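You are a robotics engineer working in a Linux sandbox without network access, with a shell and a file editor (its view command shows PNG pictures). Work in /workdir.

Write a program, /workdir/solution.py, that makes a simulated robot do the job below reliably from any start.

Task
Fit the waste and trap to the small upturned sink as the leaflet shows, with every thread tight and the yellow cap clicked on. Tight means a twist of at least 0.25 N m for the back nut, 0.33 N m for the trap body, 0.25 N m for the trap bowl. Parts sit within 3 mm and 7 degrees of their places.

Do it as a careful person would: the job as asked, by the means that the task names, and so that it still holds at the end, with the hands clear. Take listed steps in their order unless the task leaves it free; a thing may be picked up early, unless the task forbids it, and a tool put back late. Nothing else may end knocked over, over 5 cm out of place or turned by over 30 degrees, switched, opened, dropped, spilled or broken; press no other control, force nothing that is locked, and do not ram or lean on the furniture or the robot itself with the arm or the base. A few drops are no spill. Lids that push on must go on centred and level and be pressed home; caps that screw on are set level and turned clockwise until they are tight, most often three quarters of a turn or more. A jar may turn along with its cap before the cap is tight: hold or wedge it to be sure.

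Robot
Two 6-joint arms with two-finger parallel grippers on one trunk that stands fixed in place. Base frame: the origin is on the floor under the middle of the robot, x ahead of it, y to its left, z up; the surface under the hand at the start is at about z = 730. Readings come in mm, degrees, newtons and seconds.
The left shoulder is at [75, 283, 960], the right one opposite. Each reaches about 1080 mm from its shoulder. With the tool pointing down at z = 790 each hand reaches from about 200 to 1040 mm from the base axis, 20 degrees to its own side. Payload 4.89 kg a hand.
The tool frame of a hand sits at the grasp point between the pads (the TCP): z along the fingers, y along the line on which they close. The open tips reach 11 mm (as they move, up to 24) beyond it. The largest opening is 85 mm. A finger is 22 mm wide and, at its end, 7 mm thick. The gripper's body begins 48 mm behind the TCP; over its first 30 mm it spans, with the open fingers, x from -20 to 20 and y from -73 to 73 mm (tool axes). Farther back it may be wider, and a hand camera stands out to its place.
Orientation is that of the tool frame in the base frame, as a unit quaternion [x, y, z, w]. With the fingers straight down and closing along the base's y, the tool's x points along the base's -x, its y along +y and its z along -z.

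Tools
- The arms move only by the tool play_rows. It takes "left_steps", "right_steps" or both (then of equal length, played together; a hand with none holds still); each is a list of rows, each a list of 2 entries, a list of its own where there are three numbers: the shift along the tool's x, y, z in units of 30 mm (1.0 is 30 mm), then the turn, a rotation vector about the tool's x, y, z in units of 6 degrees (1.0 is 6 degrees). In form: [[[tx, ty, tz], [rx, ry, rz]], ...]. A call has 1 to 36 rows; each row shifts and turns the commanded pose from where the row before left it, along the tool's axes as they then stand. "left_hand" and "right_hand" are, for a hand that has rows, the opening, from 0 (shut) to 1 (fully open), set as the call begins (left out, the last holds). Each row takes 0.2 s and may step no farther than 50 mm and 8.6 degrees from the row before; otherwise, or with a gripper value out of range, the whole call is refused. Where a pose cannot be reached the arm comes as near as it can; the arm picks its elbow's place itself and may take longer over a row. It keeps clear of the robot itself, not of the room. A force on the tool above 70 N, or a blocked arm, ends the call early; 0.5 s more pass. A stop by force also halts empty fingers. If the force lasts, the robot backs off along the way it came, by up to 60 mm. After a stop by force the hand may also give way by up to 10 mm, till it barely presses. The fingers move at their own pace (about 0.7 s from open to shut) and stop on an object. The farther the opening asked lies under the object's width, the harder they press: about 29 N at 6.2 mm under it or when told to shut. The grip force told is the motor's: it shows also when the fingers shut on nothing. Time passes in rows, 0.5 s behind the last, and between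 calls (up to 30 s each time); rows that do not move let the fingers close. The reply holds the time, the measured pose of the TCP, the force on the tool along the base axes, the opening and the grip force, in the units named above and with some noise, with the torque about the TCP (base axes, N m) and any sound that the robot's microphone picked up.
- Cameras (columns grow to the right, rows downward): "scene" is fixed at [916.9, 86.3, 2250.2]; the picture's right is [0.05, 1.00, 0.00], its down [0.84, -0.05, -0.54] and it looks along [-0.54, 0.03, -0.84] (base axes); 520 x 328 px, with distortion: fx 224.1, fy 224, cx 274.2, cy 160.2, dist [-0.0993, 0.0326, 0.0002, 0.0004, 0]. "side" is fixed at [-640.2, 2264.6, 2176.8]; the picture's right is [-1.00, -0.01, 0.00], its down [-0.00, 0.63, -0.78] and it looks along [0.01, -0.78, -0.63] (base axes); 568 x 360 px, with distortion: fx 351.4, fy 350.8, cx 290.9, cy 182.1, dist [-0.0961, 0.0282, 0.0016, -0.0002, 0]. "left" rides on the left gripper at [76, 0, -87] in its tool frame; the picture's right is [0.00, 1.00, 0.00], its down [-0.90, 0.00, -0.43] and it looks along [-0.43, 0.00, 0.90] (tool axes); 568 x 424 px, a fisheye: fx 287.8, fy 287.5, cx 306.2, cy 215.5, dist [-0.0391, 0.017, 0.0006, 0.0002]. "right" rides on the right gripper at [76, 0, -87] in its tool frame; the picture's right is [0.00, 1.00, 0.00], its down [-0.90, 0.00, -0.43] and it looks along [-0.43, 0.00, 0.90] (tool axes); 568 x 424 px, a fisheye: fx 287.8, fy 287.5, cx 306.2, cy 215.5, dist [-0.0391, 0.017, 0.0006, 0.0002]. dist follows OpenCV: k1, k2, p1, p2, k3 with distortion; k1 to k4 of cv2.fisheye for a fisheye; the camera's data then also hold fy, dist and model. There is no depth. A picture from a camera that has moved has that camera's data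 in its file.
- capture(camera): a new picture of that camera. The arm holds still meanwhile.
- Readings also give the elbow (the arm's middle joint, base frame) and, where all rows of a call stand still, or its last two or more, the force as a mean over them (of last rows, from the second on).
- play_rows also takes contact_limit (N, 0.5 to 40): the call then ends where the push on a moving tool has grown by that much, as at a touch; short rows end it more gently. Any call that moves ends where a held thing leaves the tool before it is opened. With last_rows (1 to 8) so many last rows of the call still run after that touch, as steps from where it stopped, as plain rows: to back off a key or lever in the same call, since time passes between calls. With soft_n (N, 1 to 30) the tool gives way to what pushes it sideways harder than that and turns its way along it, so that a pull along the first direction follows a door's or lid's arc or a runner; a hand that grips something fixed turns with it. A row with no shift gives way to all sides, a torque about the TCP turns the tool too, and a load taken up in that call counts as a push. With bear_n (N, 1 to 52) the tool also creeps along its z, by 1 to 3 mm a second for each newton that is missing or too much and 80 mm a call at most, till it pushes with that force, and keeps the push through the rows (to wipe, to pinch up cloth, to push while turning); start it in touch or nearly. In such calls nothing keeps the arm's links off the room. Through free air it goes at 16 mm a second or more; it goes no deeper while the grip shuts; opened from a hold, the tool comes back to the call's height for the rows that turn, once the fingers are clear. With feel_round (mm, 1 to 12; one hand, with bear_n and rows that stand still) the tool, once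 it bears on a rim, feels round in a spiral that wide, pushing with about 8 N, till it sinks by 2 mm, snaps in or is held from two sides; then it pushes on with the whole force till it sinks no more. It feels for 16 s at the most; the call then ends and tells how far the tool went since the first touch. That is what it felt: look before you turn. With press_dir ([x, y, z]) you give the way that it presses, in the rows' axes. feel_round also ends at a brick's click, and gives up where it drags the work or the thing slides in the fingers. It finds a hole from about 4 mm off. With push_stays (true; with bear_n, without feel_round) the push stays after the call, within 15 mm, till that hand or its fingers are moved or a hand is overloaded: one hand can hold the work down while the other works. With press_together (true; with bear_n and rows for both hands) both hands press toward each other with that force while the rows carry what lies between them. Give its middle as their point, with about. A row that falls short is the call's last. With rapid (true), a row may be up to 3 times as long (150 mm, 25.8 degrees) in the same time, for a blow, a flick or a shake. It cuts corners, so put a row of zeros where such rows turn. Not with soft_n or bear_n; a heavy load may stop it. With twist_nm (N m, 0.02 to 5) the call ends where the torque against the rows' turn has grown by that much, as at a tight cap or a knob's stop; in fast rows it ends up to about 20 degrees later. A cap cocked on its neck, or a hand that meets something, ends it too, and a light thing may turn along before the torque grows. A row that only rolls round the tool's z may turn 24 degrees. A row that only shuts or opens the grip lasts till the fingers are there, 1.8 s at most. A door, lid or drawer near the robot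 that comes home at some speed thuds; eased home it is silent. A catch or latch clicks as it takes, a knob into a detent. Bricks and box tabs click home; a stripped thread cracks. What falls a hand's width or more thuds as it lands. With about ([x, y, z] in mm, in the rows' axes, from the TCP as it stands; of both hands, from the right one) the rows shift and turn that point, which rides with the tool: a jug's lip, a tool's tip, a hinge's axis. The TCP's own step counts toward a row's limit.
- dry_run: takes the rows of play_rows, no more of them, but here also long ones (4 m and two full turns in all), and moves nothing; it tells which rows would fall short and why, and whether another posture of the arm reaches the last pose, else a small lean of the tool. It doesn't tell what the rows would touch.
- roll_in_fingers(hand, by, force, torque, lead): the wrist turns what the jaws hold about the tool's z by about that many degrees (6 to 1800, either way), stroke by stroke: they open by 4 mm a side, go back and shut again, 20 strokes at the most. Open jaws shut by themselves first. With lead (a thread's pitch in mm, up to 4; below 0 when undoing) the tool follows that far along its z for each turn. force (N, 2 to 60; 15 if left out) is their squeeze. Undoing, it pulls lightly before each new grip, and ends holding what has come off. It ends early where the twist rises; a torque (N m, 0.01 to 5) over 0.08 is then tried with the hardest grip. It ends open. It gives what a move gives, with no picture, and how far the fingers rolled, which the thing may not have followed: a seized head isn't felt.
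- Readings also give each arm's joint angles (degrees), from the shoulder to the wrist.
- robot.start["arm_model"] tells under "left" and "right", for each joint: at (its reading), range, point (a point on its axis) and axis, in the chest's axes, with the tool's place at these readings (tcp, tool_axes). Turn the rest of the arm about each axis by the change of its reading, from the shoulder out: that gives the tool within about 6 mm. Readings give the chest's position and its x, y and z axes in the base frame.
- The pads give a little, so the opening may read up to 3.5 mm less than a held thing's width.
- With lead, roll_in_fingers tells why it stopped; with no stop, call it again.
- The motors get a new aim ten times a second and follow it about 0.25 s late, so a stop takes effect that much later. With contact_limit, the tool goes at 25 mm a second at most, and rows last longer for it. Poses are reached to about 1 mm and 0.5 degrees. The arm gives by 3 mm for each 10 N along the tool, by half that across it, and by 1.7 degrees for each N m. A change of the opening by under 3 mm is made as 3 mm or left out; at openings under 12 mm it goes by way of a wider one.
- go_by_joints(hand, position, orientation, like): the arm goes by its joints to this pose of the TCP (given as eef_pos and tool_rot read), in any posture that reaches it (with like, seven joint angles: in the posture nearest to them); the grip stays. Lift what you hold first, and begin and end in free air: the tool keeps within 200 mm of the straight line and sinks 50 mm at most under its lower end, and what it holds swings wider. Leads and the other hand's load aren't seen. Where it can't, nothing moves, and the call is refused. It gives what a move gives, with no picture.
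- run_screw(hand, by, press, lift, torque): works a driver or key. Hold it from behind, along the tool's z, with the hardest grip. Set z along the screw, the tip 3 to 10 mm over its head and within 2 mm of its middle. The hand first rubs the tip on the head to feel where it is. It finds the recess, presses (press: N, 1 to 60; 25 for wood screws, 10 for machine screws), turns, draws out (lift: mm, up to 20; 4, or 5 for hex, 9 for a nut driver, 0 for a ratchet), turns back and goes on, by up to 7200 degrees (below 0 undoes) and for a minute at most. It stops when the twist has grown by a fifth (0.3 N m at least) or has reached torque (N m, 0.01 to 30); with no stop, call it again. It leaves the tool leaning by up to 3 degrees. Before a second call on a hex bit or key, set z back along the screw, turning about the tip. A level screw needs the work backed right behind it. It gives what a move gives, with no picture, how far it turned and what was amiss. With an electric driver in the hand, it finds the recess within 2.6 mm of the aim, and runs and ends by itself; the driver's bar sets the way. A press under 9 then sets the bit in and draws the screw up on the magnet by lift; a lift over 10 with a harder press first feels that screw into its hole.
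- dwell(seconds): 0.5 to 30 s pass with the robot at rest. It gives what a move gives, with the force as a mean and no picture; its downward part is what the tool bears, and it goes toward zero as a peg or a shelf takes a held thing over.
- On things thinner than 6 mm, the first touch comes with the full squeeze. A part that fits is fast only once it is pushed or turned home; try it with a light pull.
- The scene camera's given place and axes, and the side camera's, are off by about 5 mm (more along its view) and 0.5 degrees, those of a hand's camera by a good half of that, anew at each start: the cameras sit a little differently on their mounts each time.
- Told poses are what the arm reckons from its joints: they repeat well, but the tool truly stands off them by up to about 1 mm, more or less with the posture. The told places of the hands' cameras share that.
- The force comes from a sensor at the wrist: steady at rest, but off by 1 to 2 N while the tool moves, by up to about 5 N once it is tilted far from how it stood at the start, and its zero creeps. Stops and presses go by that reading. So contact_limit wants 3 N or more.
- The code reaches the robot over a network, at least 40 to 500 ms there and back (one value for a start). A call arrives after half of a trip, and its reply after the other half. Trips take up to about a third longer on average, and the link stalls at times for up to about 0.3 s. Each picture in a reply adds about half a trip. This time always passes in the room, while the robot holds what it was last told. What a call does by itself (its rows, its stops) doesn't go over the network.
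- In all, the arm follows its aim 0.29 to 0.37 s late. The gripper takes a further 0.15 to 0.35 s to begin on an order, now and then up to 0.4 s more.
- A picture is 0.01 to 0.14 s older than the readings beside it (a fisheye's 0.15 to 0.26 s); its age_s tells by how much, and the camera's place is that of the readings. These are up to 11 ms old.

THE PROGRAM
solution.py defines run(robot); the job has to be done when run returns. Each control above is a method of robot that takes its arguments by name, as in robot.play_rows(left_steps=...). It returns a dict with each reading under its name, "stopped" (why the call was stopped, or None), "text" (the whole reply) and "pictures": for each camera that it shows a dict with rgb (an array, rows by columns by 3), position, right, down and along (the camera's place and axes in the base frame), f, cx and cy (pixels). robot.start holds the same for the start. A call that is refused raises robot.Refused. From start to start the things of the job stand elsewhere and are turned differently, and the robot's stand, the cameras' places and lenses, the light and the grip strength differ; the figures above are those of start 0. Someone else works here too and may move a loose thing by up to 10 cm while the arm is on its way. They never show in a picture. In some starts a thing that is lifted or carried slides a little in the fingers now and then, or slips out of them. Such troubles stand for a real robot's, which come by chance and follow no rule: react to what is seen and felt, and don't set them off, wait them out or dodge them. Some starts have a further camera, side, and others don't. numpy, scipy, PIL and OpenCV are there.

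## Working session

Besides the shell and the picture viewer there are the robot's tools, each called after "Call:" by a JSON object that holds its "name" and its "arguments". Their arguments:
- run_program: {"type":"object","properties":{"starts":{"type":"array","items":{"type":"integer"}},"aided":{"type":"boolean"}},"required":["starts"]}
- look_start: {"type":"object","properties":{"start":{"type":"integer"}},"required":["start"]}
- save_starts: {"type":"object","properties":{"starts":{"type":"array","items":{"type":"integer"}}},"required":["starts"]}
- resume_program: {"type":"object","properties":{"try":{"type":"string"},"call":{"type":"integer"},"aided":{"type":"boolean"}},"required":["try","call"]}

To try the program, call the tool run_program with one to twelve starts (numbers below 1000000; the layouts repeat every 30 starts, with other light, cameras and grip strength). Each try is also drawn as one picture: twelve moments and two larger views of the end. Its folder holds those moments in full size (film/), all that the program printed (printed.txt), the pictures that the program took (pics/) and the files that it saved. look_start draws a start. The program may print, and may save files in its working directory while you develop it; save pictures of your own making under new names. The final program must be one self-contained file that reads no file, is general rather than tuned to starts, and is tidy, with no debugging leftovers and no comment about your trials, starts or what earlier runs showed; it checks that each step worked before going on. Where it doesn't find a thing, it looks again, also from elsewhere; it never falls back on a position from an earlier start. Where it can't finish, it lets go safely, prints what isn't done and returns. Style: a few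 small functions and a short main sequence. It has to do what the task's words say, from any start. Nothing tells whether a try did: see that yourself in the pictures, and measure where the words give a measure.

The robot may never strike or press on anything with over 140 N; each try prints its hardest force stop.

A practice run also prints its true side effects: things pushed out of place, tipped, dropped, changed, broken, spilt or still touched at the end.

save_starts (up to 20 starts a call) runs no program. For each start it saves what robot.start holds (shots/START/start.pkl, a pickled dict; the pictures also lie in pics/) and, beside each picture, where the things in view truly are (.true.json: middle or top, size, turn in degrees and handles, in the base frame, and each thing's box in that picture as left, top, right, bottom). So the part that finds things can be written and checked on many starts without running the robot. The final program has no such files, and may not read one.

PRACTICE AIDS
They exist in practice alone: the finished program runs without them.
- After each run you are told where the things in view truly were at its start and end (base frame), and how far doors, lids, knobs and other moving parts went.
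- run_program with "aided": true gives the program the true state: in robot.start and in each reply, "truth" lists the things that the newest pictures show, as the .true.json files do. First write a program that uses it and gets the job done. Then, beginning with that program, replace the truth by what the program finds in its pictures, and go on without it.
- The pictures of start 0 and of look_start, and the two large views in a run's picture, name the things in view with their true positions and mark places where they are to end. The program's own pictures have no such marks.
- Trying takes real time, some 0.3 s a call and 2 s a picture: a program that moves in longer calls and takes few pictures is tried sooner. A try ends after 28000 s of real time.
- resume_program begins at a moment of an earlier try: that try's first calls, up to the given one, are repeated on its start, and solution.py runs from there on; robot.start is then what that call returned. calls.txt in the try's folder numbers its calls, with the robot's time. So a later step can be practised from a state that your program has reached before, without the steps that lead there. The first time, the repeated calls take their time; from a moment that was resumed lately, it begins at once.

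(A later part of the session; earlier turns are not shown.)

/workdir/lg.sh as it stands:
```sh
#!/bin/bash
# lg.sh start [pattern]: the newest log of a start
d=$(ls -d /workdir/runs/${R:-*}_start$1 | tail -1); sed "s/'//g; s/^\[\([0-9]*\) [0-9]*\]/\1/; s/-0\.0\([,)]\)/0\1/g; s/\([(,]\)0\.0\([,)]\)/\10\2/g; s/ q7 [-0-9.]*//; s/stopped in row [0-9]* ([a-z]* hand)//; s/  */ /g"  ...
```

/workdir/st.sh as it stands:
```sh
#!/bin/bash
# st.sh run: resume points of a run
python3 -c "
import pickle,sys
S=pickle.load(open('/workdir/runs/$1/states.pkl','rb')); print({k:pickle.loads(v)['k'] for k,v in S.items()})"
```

Call:
{"name": "run_program", "arguments": {"starts": [0,4,5,6,7,8,10,11,12,13,14,15], "aided": true}}

```text
start 0: the program ran to its end; ended at 970 s after 420 calls; force stops 0; side effects: none; picture: runs/058_start0/film.png
truly, at the start (base frame, mm): rubber washer middle [470.0, 120.0, 751.0], turned -90.0 degrees; overflow collar middle [598.0, 134.0, 751.0], turned 71.0 degrees; rubber washer middle [470.0, 205.0, 751.0], turned -90.0 degrees; tail seal middle [692.0, 121.0, 745.0], turned -24.0 degrees; dip tube middle [421.0, -277.0, 775.0], turned -121.0 degrees; trap seal middle [670.0, -250.0, 751.0], turned -90.0 degrees; back nut middle [655.0, 278.0, 742.0], turned 21.0 degrees; trap body middle [450.0, -366.0, 766.0], turned -36.0 degrees; trap bowl middle [589.0, -268.0, 764.0], turned 178.0 degrees; blanking cap middle [627.0, -357.0, 749.0], turned 175.0 degrees; small upturned sink middle [570.0, -65.0, 811.0], turned -90.0 degrees; wooden parts board middle [570.0, -65.0, 742.0], turned -90.0 degrees; palm brush middle [780.0, 675.0, 774.0], turned 90.0 degrees
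truly, at the end (base frame, mm): rubber washer middle [570.0, -66.0, 820.0], turned -77.0 degrees; overflow collar middle [570.0, -82.0, 834.0], turned -91.0 degrees; rubber washer middle [570.0, -65.0, 847.0], turned -156.0 degrees; tail seal middle [571.0, -66.0, 880.0], turned -47.0 degrees; dip tube middle [421.0, -277.0, 775.0], turned -121.0 degrees; trap seal middle [670.0, -250.0, 751.0], turned -90.0 degrees; back nut middle [570.0, -66.0, 857.0], turned -125.0 degrees; trap body middle [571.0, -62.0, 903.0], turned -108.0 degrees; trap bowl middle [589.0, -268.0, 764.0], turned 178.0 degrees; blanking cap middle [627.0, -357.0, 749.0], turned 175.0 degrees
Not fitted: trap body, dip tube, trap seal, trap bowl, yellow cap (the trap body would not go home).

start 4: the program ran to its end; ended at 1466 s after 651 calls; force stops 0; side effects: none; picture: runs/058_start4/film.png
truly, at the start (base frame, mm): rubber washer middle [320.0, 220.0, 751.0], turned -90.0 degrees; overflow collar middle [431.0, 220.0, 751.0], turned 0.0 degrees; rubber washer middle [320.0, 305.0, 751.0], turned -90.0 degrees; tail seal middle [528.0, 232.0, 745.0], turned 86.0 degrees; dip tube middle [541.0, -279.0, 775.0], turned -2.0 degrees; trap seal middle [520.0, -150.0, 751.0], turned -90.0 degrees; back nut middle [454.0, 341.0, 747.0], turned 73.0 degrees; trap body middle [400.0, -286.0, 766.0], turned 102.0 degrees; trap bowl middle [262.0, -186.0, 762.0], turned -13.0 degrees; blanking cap middle [467.0, -320.0, 739.0], turned -170.0 degrees; small upturned sink middle [420.0, 35.0, 811.0], turned -90.0 degrees; palm brush middle [630.0, 775.0, 774.0], turned 90.0 degrees; waste leaflet middle [747.0, 27.0, 863.0], turned -106.0 degrees; wooden parts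 board middle [420.0, 35.0, 742.0], turned -90.0 degrees
truly, at the end (base frame, mm): rubber washer middle [421.0, 32.0, 820.0], turned -79.0 degrees; overflow collar middle [421.0, 17.0, 834.0], turned -94.0 degrees; rubber washer middle [422.0, 32.0, 847.0], turned -74.0 degrees; tail seal middle [421.0, 32.0, 880.0], turned 96.0 degrees; dip tube middle [422.0, 33.0, 925.0], turned -1.0 degrees; trap seal middle [422.0, 33.0, 924.0], turned -46.0 degrees; back nut middle [421.0, 32.0, 857.0], turned -171.0 degrees; trap body middle [422.0, 36.0, 903.0], turned -95.0 degrees; trap bowl middle [421.0, 32.0, 951.0], turned 176.0 degrees; blanking cap middle [427.0, 90.0, 930.0], turned -116.0 degrees

start 5: the program ran to its end; ended at 1399 s after 633 calls; force stops 0; side effects: none; picture: runs/058_start5/film.png
truly, at the start (base frame, mm): rubber washer middle [420.0, 170.0, 751.0], turned -90.0 degrees; overflow collar middle [531.0, 170.0, 751.0], turned 0.0 degrees; rubber washer middle [420.0, 255.0, 751.0], turned -90.0 degrees; tail seal middle [652.0, 171.0, 745.0], turned -56.0 degrees; dip tube middle [667.0, -293.0, 775.0], turned 40.0 degrees; trap seal middle [620.0, -200.0, 751.0], turned -90.0 degrees; back nut middle [533.0, 312.0, 745.0], turned -14.0 degrees; trap body middle [437.0, -367.0, 760.0], turned 4.0 degrees; trap bowl middle [626.0, -369.0, 754.0], turned 129.0 degrees; blanking cap middle [534.0, -259.0, 749.0], turned 96.0 degrees; small upturned sink middle [520.0, -15.0, 811.0], turned -90.0 degrees; wooden parts board middle [520.0, -15.0, 742.0], turned -90.0 degrees
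truly, at the end (base frame, mm): rubber washer middle [519.0, -16.0, 820.0], turned -67.0 degrees; overflow collar middle [518.0, -31.0, 834.0], turned -91.0 degrees; rubber washer middle [518.0, -16.0, 847.0], turned -48.0 degrees; tail seal middle [518.0, -16.0, 880.0], turned -59.0 degrees; dip tube middle [518.0, -15.0, 925.0], turned 39.0 degrees; trap seal middle [518.0, -16.0, 924.0], turned -116.0 degrees; back nut middle [518.0, -16.0, 857.0], turned 15.0 degrees; trap body middle [518.0, -12.0, 903.0], turned -90.0 degrees; trap bowl middle [518.0, -16.0, 951.0], turned -42.0 degrees; blanking cap middle [519.0, 42.0, 930.0], turned 154.0 degrees

start 6: the program ran to its end; ended at 1443 s after 694 calls; force stops 0; side effects: none; picture: runs/058_start6/film.png
truly, at the start (base frame, mm): rubber washer middle [470.0, 220.0, 751.0], turned -90.0 degrees; overflow collar middle [581.0, 220.0, 751.0], turned 0.0 degrees; rubber washer middle [470.0, 305.0, 751.0], turned -90.0 degrees; tail seal middle [702.0, 259.0, 745.0], turned 7.0 degrees; dip tube middle [594.0, -280.0, 775.0], turned 3.0 degrees; trap seal middle [670.0, -150.0, 751.0], turned -90.0 degrees; back nut middle [662.0, 350.0, 747.0], turned 166.0 degrees; trap body middle [460.0, -188.0, 767.0], turned -157.0 degrees; trap bowl middle [556.0, -170.0, 764.0], turned 0.0 degrees; blanking cap middle [643.0, -308.0, 739.0], turned -36.0 degrees; small upturned sink middle [570.0, 35.0, 811.0], turned -90.0 degrees; wooden parts board middle [570.0, 35.0, 742.0], turned -90.0 degrees; waste leaflet middle [856.0, -25.0, 863.0], turned -91.0 degrees
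truly, at the end (base frame, mm): rubber washer middle [568.0, 37.0, 847.0], turned -83.0 degrees; overflow collar middle [567.0, 22.0, 834.0], turned -95.0 degrees; rubber washer middle [568.0, 36.0, 820.0], turned -170.0 degrees; tail seal middle [567.0, 37.0, 880.0], turned 29.0 degrees; dip tube middle [568.0, 37.0, 925.0], turned 1.0 degrees; trap seal middle [568.0, 37.0, 924.0], turned -110.0 degrees; back nut middle [568.0, 37.0, 857.0], turned -75.0 degrees; trap body middle [568.0, 40.0, 903.0], turned -92.0 degrees; trap bowl middle [568.0, 37.0, 951.0], turned -170.0 degrees; blanking cap middle [570.0, 95.0, 930.0], turned -64.0 degrees

start 7: the program ran to its end; ended at 884 s after 419 calls; force stops 0; side effects: none; picture: runs/058_start7/film.png
truly, at the start (base frame, mm): rubber washer middle [370.0, 220.0, 751.0], turned -90.0 degrees; overflow collar middle [484.0, 220.0, 751.0], turned -159.0 degrees; rubber washer middle [370.0, 305.0, 751.0], turned -90.0 degrees; tail seal middle [616.0, 256.0, 745.0], turned -115.0 degrees; dip tube middle [656.0, -245.0, 744.0], turned -97.0 degrees; trap seal middle [570.0, -150.0, 751.0], turned -90.0 degrees; back nut middle [515.0, 341.0, 747.0], turned -13.0 degrees; trap body middle [347.0, -183.0, 767.0], turned 61.0 degrees; trap bowl middle [475.0, -150.0, 764.0], turned -90.0 degrees; blanking cap middle [448.0, -323.0, 739.0], turned 90.0 degrees; small upturned sink middle [470.0, 35.0, 811.0], turned -90.0 degrees; waste leaflet middle [778.0, 6.0, 863.0], turned -89.0 degrees; wooden parts board middle [470.0, 35.0, 742.0], turned -90.0 degrees
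truly, at the end (base frame, mm): rubber washer middle [475.0, 36.0, 820.0], turned -60.0 degrees; overflow collar middle [479.0, 21.0, 834.0], turned -77.0 degrees; rubber washer middle [476.0, 37.0, 847.0], turned -33.0 degrees; tail seal middle [475.0, 37.0, 880.0], turned -104.0 degrees; dip tube middle [657.0, -247.0, 744.0], turned -97.0 degrees; trap seal middle [570.0, -150.0, 751.0], turned -90.0 degrees; back nut middle [475.0, 37.0, 857.0], turned 127.0 degrees; trap body middle [475.0, 40.0, 903.0], turned -76.0 degrees; trap bowl middle [475.0, -150.0, 764.0], turned -90.0 degrees; blanking cap middle [448.0, -323.0, 739.0], turned 90.0 degrees
Not fitted: trap body, dip tube, trap seal, trap bowl, yellow cap (the trap body would not go home).

start 8: the program ran to its end; ended at 911 s after 399 calls; force stops 0; side effects: none; picture: runs/058_start8/film.png
truly, at the start (base frame, mm): rubber washer middle [520.0, 220.0, 751.0], turned -90.0 degrees; overflow collar middle [625.0, 265.0, 751.0], turned 164.0 degrees; rubber washer middle [520.0, 305.0, 751.0], turned -90.0 degrees; tail seal middle [739.0, 224.0, 745.0], turned -113.0 degrees; dip tube middle [710.0, -275.0, 775.0], turned -23.0 degrees; trap seal middle [720.0, -150.0, 751.0], turned -90.0 degrees; back nut middle [639.0, 358.0, 746.0], turned -176.0 degrees; trap body middle [455.0, -257.0, 763.0], turned 69.0 degrees; trap bowl middle [650.0, -284.0, 764.0], turned 2.0 degrees; blanking cap middle [655.0, -205.0, 749.0], turned -103.0 degrees; small upturned sink middle [620.0, 35.0, 811.0], turned -90.0 degrees; wooden parts board middle [620.0, 35.0, 742.0], turned -90.0 degrees
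truly, at the end (base frame, mm): rubber washer middle [623.0, 38.0, 820.0], turned -113.0 degrees; overflow collar middle [622.0, 22.0, 834.0], turned -95.0 degrees; rubber washer middle [624.0, 37.0, 847.0], turned 172.0 degrees; tail seal middle [623.0, 37.0, 880.0], turned -119.0 degrees; dip tube middle [710.0, -275.0, 775.0], turned -23.0 degrees; trap seal middle [720.0, -150.0, 751.0], turned -90.0 degrees; back nut middle [623.0, 37.0, 857.0], turned 26.0 degrees; trap body middle [624.0, 40.0, 903.0], turned -107.0 degrees; trap bowl middle [650.0, -284.0, 764.0], turned 2.0 degrees; blanking cap middle [655.0, -205.0, 749.0], turned -103.0 degrees
Not fitted: trap body, dip tube, trap seal, trap bowl, yellow cap (the trap body would not go home).

start 10: the program ran to its end; ended at 1644 s after 687 calls; force stops 0; side effects: none; picture: runs/058_start10/film.png
truly, at the start (base frame, mm): rubber washer middle [520.0, 220.0, 751.0], turned -90.0 degrees; overflow collar middle [659.0, 242.0, 751.0], turned 32.0 degrees; rubber washer middle [520.0, 305.0, 751.0], turned -90.0 degrees; tail seal middle [747.0, 215.0, 745.0], turned 154.0 degrees; dip tube middle [805.0, -359.0, 744.0], turned -106.0 degrees; trap seal middle [720.0, -150.0, 751.0], turned -90.0 degrees; back nut middle [609.0, 359.0, 746.0], turned -166.0 degrees; trap body middle [505.0, -254.0, 767.0], turned 144.0 degrees; trap bowl middle [642.0, -310.0, 759.0], turned -102.0 degrees; blanking cap middle [599.0, -166.0, 749.0], turned -77.0 degrees; small upturned sink middle [620.0, 35.0, 811.0], turned -90.0 degrees; wooden parts board middle [620.0, 35.0, 742.0], turned -90.0 degrees
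truly, at the end (base frame, mm): rubber washer middle [619.0, 36.0, 847.0], turned -81.0 degrees; overflow collar middle [619.0, 21.0, 834.0], turned -94.0 degrees; rubber washer middle [620.0, 36.0, 820.0], turned -34.0 degrees; tail seal middle [620.0, 37.0, 880.0], turned 151.0 degrees; dip tube middle [620.0, 37.0, 925.0], turned 93.0 degrees; trap seal middle [619.0, 36.0, 924.0], turned 41.0 degrees; back nut middle [619.0, 36.0, 857.0], turned 48.0 degrees; trap body middle [620.0, 40.0, 903.0], turned -97.0 degrees; trap bowl middle [619.0, 36.0, 951.0], turned -3.0 degrees; blanking cap middle [626.0, 94.0, 930.0], turned -11.0 degrees

start 11: the program ran to its end; ended at 1268 s after 554 calls; force stops 0; side effects: none; picture: runs/058_start11/film.png
truly, at the start (base frame, mm): rubber washer middle [320.0, 70.0, 751.0], turned -90.0 degrees; overflow collar middle [431.0, 70.0, 751.0], turned 0.0 degrees; rubber washer middle [320.0, 155.0, 751.0], turned -90.0 degrees; tail seal middle [567.0, 50.0, 745.0], turned 115.0 degrees; dip tube middle [552.0, -394.0, 775.0], turned 59.0 degrees; trap seal middle [520.0, -300.0, 751.0], turned -90.0 degrees; back nut middle [447.0, 163.0, 747.0], turned 38.0 degrees; trap body middle [320.0, -340.0, 773.0], turned -90.0 degrees; trap bowl middle [428.0, -466.0, 754.0], turned 8.0 degrees; blanking cap middle [393.0, -368.0, 749.0], turned -65.0 degrees; small upturned sink middle [420.0, -115.0, 811.0], turned -90.0 degrees; wooden parts board middle [420.0, -115.0, 742.0], turned -90.0 degrees; waste leaflet middle [714.0, -139.0, 863.0], turned -87.0 degrees
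truly, at the end (base frame, mm): rubber washer middle [421.0, -114.0, 820.0], turned -107.0 degrees; overflow collar middle [421.0, -130.0, 834.0], turned -91.0 degrees; rubber washer middle [421.0, -115.0, 847.0], turned -123.0 degrees; tail seal middle [421.0, -114.0, 880.0], turned 120.0 degrees; dip tube middle [552.0, -394.0, 775.0], turned 59.0 degrees; trap seal middle [520.0, -300.0, 751.0], turned -90.0 degrees; back nut middle [421.0, -115.0, 857.0], turned 145.0 degrees; trap body middle [308.0, -333.0, 773.0], turned -45.0 degrees; trap bowl middle [428.0, -466.0, 754.0], turned 8.0 degrees; blanking cap middle [393.0, -368.0, 749.0], turned -65.0 degrees
Not fitted: trap body, dip tube, trap seal, trap bowl, yellow cap (the trap body would not go home).

start 12: the program ran to its end; ended at 1451 s after 678 calls; force stops 0; side effects: none; picture: runs/058_start12/film.png
truly, at the start (base frame, mm): rubber washer middle [470.0, 170.0, 751.0], turned -90.0 degrees; overflow collar middle [581.0, 170.0, 751.0], turned 0.0 degrees; rubber washer middle [470.0, 255.0, 751.0], turned -90.0 degrees; tail seal middle [713.0, 164.0, 745.0], turned -65.0 degrees; dip tube middle [493.0, -396.0, 744.0], turned -179.0 degrees; trap seal middle [670.0, -200.0, 751.0], turned -90.0 degrees; back nut middle [621.0, 269.0, 747.0], turned 77.0 degrees; trap body middle [725.0, -375.0, 757.0], turned 172.0 degrees; trap bowl middle [587.0, -306.0, 764.0], turned 99.0 degrees; blanking cap middle [745.0, -103.0, 739.0], turned -138.0 degrees; small upturned sink middle [570.0, -15.0, 811.0], turned -90.0 degrees; wooden parts board middle [570.0, -15.0, 742.0], turned -90.0 degrees; waste leaflet middle [884.0, -20.0, 863.0], turned -98.0 degrees
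truly, at the end (base frame, mm): rubber washer middle [569.0, -11.0, 820.0], turned -92.0 degrees; overflow collar middle [568.0, -26.0, 834.0], turned -94.0 degrees; rubber washer middle [568.0, -11.0, 847.0], turned -51.0 degrees; tail seal middle [569.0, -10.0, 880.0], turned -54.0 degrees; dip tube middle [569.0, -11.0, 925.0], turned 134.0 degrees; trap seal middle [569.0, -11.0, 924.0], turned -162.0 degrees; back nut middle [569.0, -11.0, 857.0], turned -163.0 degrees; trap body middle [569.0, -7.0, 903.0], turned -94.0 degrees; trap bowl middle [569.0, -11.0, 951.0], turned -101.0 degrees; blanking cap middle [573.0, 47.0, 930.0], turned -82.0 degrees

start 13: the program ran to its end; ended at 1611 s after 715 calls; force stops 0; side effects: none; picture: runs/058_start13/film.png
truly, at the start (base frame, mm): rubber washer middle [320.0, 170.0, 751.0], turned -90.0 degrees; overflow collar middle [431.0, 170.0, 751.0], turned 0.0 degrees; rubber washer middle [320.0, 255.0, 751.0], turned -90.0 degrees; tail seal middle [538.0, 192.0, 745.0], turned 93.0 degrees; dip tube middle [495.0, -329.0, 775.0], turned -176.0 degrees; trap seal middle [520.0, -200.0, 751.0], turned -90.0 degrees; back nut middle [350.0, 339.0, 737.0], turned 163.0 degrees; trap body middle [321.0, -345.0, 765.0], turned 150.0 degrees; trap bowl middle [315.0, -200.0, 764.0], turned -94.0 degrees; blanking cap middle [590.0, -113.0, 741.0], turned 96.0 degrees; small upturned sink middle [420.0, -15.0, 811.0], turned -90.0 degrees; waste leaflet middle [745.0, -41.0, 863.0], turned -95.0 degrees; wooden parts board middle [420.0, -15.0, 742.0], turned -90.0 degrees; palm brush middle [630.0, 725.0, 774.0], turned 90.0 degrees
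truly, at the end (base frame, mm): rubber washer middle [419.0, -15.0, 847.0], turned -105.0 degrees; overflow collar middle [420.0, -31.0, 834.0], turned -90.0 degrees; rubber washer middle [420.0, -15.0, 820.0], turned -47.0 degrees; tail seal middle [420.0, -15.0, 880.0], turned 88.0 degrees; dip tube middle [420.0, -15.0, 925.0], turned -179.0 degrees; trap seal middle [419.0, -14.0, 924.0], turned -64.0 degrees; back nut middle [419.0, -14.0, 857.0], turned -5.0 degrees; trap body middle [420.0, -11.0, 903.0], turned -93.0 degrees; trap bowl middle [419.0, -14.0, 951.0], turned 95.0 degrees; blanking cap middle [422.0, 44.0, 930.0], turned -123.0 degrees

start 14: the program ran to its end; ended at 1528 s after 625 calls; force stops 0; side effects: none; picture: runs/058_start14/film.png
truly, at the start (base frame, mm): rubber washer middle [470.0, 120.0, 751.0], turned -90.0 degrees; overflow collar middle [638.0, 160.0, 751.0], turned -95.0 degrees; rubber washer middle [470.0, 205.0, 751.0], turned -90.0 degrees; tail seal middle [709.0, 161.0, 745.0], turned -11.0 degrees; dip tube middle [688.0, -417.0, 765.0], turned 104.0 degrees; trap seal middle [670.0, -250.0, 751.0], turned -90.0 degrees; back nut middle [489.0, 283.0, 737.0], turned -67.0 degrees; trap body middle [470.0, -290.0, 773.0], turned -90.0 degrees; trap bowl middle [598.0, -281.0, 764.0], turned -84.0 degrees; blanking cap middle [453.0, -423.0, 739.0], turned 171.0 degrees; small upturned sink middle [570.0, -65.0, 811.0], turned -90.0 degrees; wooden parts board middle [570.0, -65.0, 742.0], turned -90.0 degrees
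truly, at the end (base frame, mm): rubber washer middle [568.0, -69.0, 847.0], turned -34.0 degrees; overflow collar middle [567.0, -84.0, 834.0], turned -92.0 degrees; rubber washer middle [567.0, -68.0, 820.0], turned -48.0 degrees; tail seal middle [567.0, -69.0, 880.0], turned 2.0 degrees; dip tube middle [568.0, -69.0, 925.0], turned 107.0 degrees; trap seal middle [567.0, -68.0, 924.0], turned 65.0 degrees; back nut middle [567.0, -68.0, 857.0], turned -33.0 degrees; trap body middle [568.0, -65.0, 903.0], turned -94.0 degrees; trap bowl middle [567.0, -68.0, 951.0], turned 88.0 degrees; blanking cap middle [572.0, -10.0, 930.0], turned 37.0 degrees

start 15: the program ran to its end; ended at 1730 s after 754 calls; force stops 0; side effects: none; picture: runs/058_start15/film.png
truly, at the start (base frame, mm): rubber washer middle [470.0, 220.0, 751.0], turned -90.0 degrees; overflow collar middle [581.0, 220.0, 751.0], turned 0.0 degrees; rubber washer middle [470.0, 305.0, 751.0], turned -90.0 degrees; tail seal middle [676.0, 223.0, 745.0], turned 93.0 degrees; dip tube middle [473.0, -347.0, 744.0], turned -2.0 degrees; trap seal middle [670.0, -150.0, 751.0], turned -90.0 degrees; back nut middle [571.0, 400.0, 737.0], turned 32.0 degrees; trap body middle [470.0, -190.0, 773.0], turned -90.0 degrees; trap bowl middle [594.0, -312.0, 759.0], turned -176.0 degrees; blanking cap middle [762.0, -196.0, 739.0], turned -91.0 degrees; small upturned sink middle [570.0, 35.0, 811.0], turned -90.0 degrees; wooden parts board middle [570.0, 35.0, 742.0], turned -90.0 degrees
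truly, at the end (base frame, mm): rubber washer middle [571.0, 40.0, 820.0], turned -95.0 degrees; overflow collar middle [570.0, 24.0, 834.0], turned -95.0 degrees; rubber washer middle [571.0, 39.0, 847.0], turned -8.0 degrees; tail seal middle [571.0, 40.0, 880.0], turned 85.0 degrees; dip tube middle [571.0, 40.0, 925.0], turned 71.0 degrees; trap seal middle [571.0, 39.0, 924.0], turned 135.0 degrees; back nut middle [571.0, 40.0, 857.0], turned -163.0 degrees; trap body middle [571.0, 43.0, 903.0], turned -94.0 degrees; trap bowl middle [571.0, 40.0, 951.0], turned -77.0 degrees; blanking cap middle [762.0, -196.0, 739.0], turned -91.0 degrees
Not fitted: yellow cap (there is no room to take the yellow cap).
```

```bash
cd /workdir; for s in 0 7 8; do echo "-- $s"; ./lg.sh $s | sed -n '/DONE tail seal/,$p' | grep -E 'took|screwed|letting|TROUB|mis|feel|collar' | sed 's/err *([^)]*)//; s/examine trap body/ex/' | cut -c1-135 | tail -9; done; for s in 4 5 6 10 12 13 14 15; do ./lg.sh $s 'took|screwed' | sed 's/.*took after/took/; s/.*total//; s/\[.*//' | tr '\n' ' '; echo; done
```

```text
-- 0
339 letting go (0.4,-0.6,27.7) t0 y-123  tt0 ty-123 w 54.7
347 work moved (0.6,0.1)  sinkyaw -90 collar -92.2 true -90
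347 work moved (0.5,0.6)  sinkyaw -90 collar -92.2 true -90
347 ex v95 0.57 (1.6,0.6,28.7) t1 y-123  tt0 ty-123 mis(0,7.7,1.1,-31.2)
413 screwed True total 1111 [0.13, 0.18, 0.3, 0.28, 0.31, 0.48, 0.58] Tz 0.58 (0.1,0.4,17.3) t1 y-109  tt0 ty-108
419 work moved (-1.7,-0.1)  sinkyaw -91 collar -93.5 true -91
419 work moved (0.7,-0.5)  sinkyaw -91 collar -93.7 true -91
419 ex v98 0.57 (0.6,0,21.0) t0 y-108  tt0 ty-108 mis(0,0.0,0,-13.9)
419 !! TROUBLE in install the trap body would not go home
-- 7
345 letting go (2.9,0,26.5) t1 y-124  tt0 ty-125 w 54.9
353 work moved (-1.3,1.4)  sinkyaw -72 collar -93.7 true -76
353 work moved (0.4,0.4)  sinkyaw -72 collar -94.0 true -76
353 ex v90 0.51 (3.9,1.3,28.9) t1 y-125  tt0 ty-125 mis(0,7.9,1.4,-30.6)
412 screwed True total 1078 [0.08, 0.22, 0.31, 0.35, 0.34, 0.41, 0.61] Tz 0.61 (4.8,3.2,17.8) t0 y-78  tt0 ty-76
418 work moved (1.4,2.1)  sinkyaw -73 collar -95.8 true -77
418 work moved (0,-1.3)  sinkyaw -73 collar -96.2 true -77
418 ex v93 0.50 (5.3,2.2,21.0) t0 y-76  tt0 ty-76 mis(0,0.0,0,19.9)
418 !! TROUBLE in install the trap body would not go home
-- 8
319 letting go (1.2,0.2,28.0) t0 y-123  tt0 ty-122 w 54.7
327 work moved (1.1,0.3)  sinkyaw -90 collar -91.3 true -93
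327 work moved (0,0)  sinkyaw -90 collar -90.8 true -93
327 ex v88 0.58 (2.1,0.8,28.2) t1 y-122  tt0 ty-122 mis(0,7.2,0.6,-31.6)
392 screwed True total 1112 [0.05, 0.08, 0.18, 0.33, 0.36, 0.4, 0.48] Tz 0.48 (3.1,4.3,17.3) t1 y-108  tt0 ty-107
398 work moved (0.9,3.1)  sinkyaw -92 collar -92.7 true -95
398 work moved (0.2,-0.9)  sinkyaw -92 collar -93.4 true -95
398 ex v91 0.57 (3.2,3.0,21.0) t0 y-107  tt0 ty-107 mis(0,0.0,0,-13.5)
398 !! TROUBLE in install the trap body would not go home
took 6 calls  1097  took 6 calls  1096  took 6 calls  1091  
took 6 calls  1102  took 6 calls  1094  took 6 calls  1092  
took 6 calls  1099  took 6 calls  1097  took 6 calls  1086  
took 6 calls  1096  took 6 calls  1098  took 6 calls  1097  
took 6 calls  1102  took 6 calls  1096  took 6 calls  1112  
took 6 calls  1093  took 6 calls  1097  took 6 calls  1090  
took 6 calls  1092  took 6 calls  1097  took 6 calls  1086  
took 6 calls  1098  took 6 calls  1098  took 6 calls  1086  
```

```bash
cd /workdir; ./st.sh 058_start8; ./st.sh 058_start0; ./lg.sh 7 'sinkyaw|took|screwed|DONE|TROUB|feel' | sed 's/work moved.*sinkyaw/sy/' | cut -c1-60 | tr '\n' '|' | cut -c1-1500; echo; for r in 048_start15 049_start15; do tail -n 14 runs/$r/log.txt | cut -c1-110; done
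```

```text
{68: 0, 91: 0, 97: 1, 120: 1, 126: 2, 148: 2, 154: 3, 183: 3, 244: 3, 250: 4, 267: 4, 273: 5, 292: 5, 321: 5, 392: 5}
{68: 0, 91: 0, 97: 1, 120: 1, 126: 2, 148: 2, 159: 2, 165: 3, 194: 3, 251: 3, 257: 4, 270: 4, 287: 4, 293: 5, 312: 5, 341: 5, 413: 5}
101 sy -90 |101 sy -90 |101 == DONE lower washer|122 {bear_n: 8, feel_round: 4} 2 (5.6,-0.9,-26.3) F (-0.1,5.|131 sy -90 collar -89.1 true -90|131 sy -90 collar -90.6 true -90|131 == DONE overflow collar|159 sy -90 collar -90.5 true -90|159 sy -90 collar -90.3 true -90|159 == DONE upper washer|185 thread took after 6 calls|194 sy -90 collar -90.0 true -90|194 sy -90 collar -90.0 true -90|247 screwed True total 1096 [0.3, 0.27, 0.34, 0.33, 0.36, 0.|253 sy -90 collar -92.8 true -94|253 sy -90 collar -93.6 true -94|253 == DONE back nut|276 sy -90 collar -93.6 true -94|276 sy -90 collar -93.6 true -94|276 == DONE tail seal|344 thread took after 18 calls|353 sy -72 collar -93.7 true -76|353 sy -72 collar -94.0 true -76|412 screwed True total 1078 [0.08, 0.22, 0.31, 0.35, 0.34, 0|418 sy -73 collar -95.8 true -77|418 sy -73 collar -96.2 true -77|418 !! TROUBLE in install the trap body would not go home|

             ~^^^^^^^^^
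  File "solution.py", line 1302, in install
    bring(bench, part)
    ~~~~~^^^^^^^^^^^^^
  File "solution.py", line 1369, in g
    try: r = f(*a, **k)
             ~^^^^^^^^^
  File "solution.py", line 1205, in bring
    return move(bench, part, *chosen)
  File "solution.py", line 1484, in insert
    raise SystemError
SystemError

[407 147] END robot time 820.4
             ~^^^^^^^^^
  File "solution.py", line 1302, in install
    bring(bench, part)
    ~~~~~^^^^^^^^^^^^^
  File "solution.py", line 1369, in g
    try: r = f(*a, **k)
             ~^^^^^^^^^
  File "solution.py", line 1205, in bring
    return move(bench, part, *chosen)
  File "solution.py", line 1484, in insert
    raise SystemError
SystemError

[579 308] END robot time 1011.6
```

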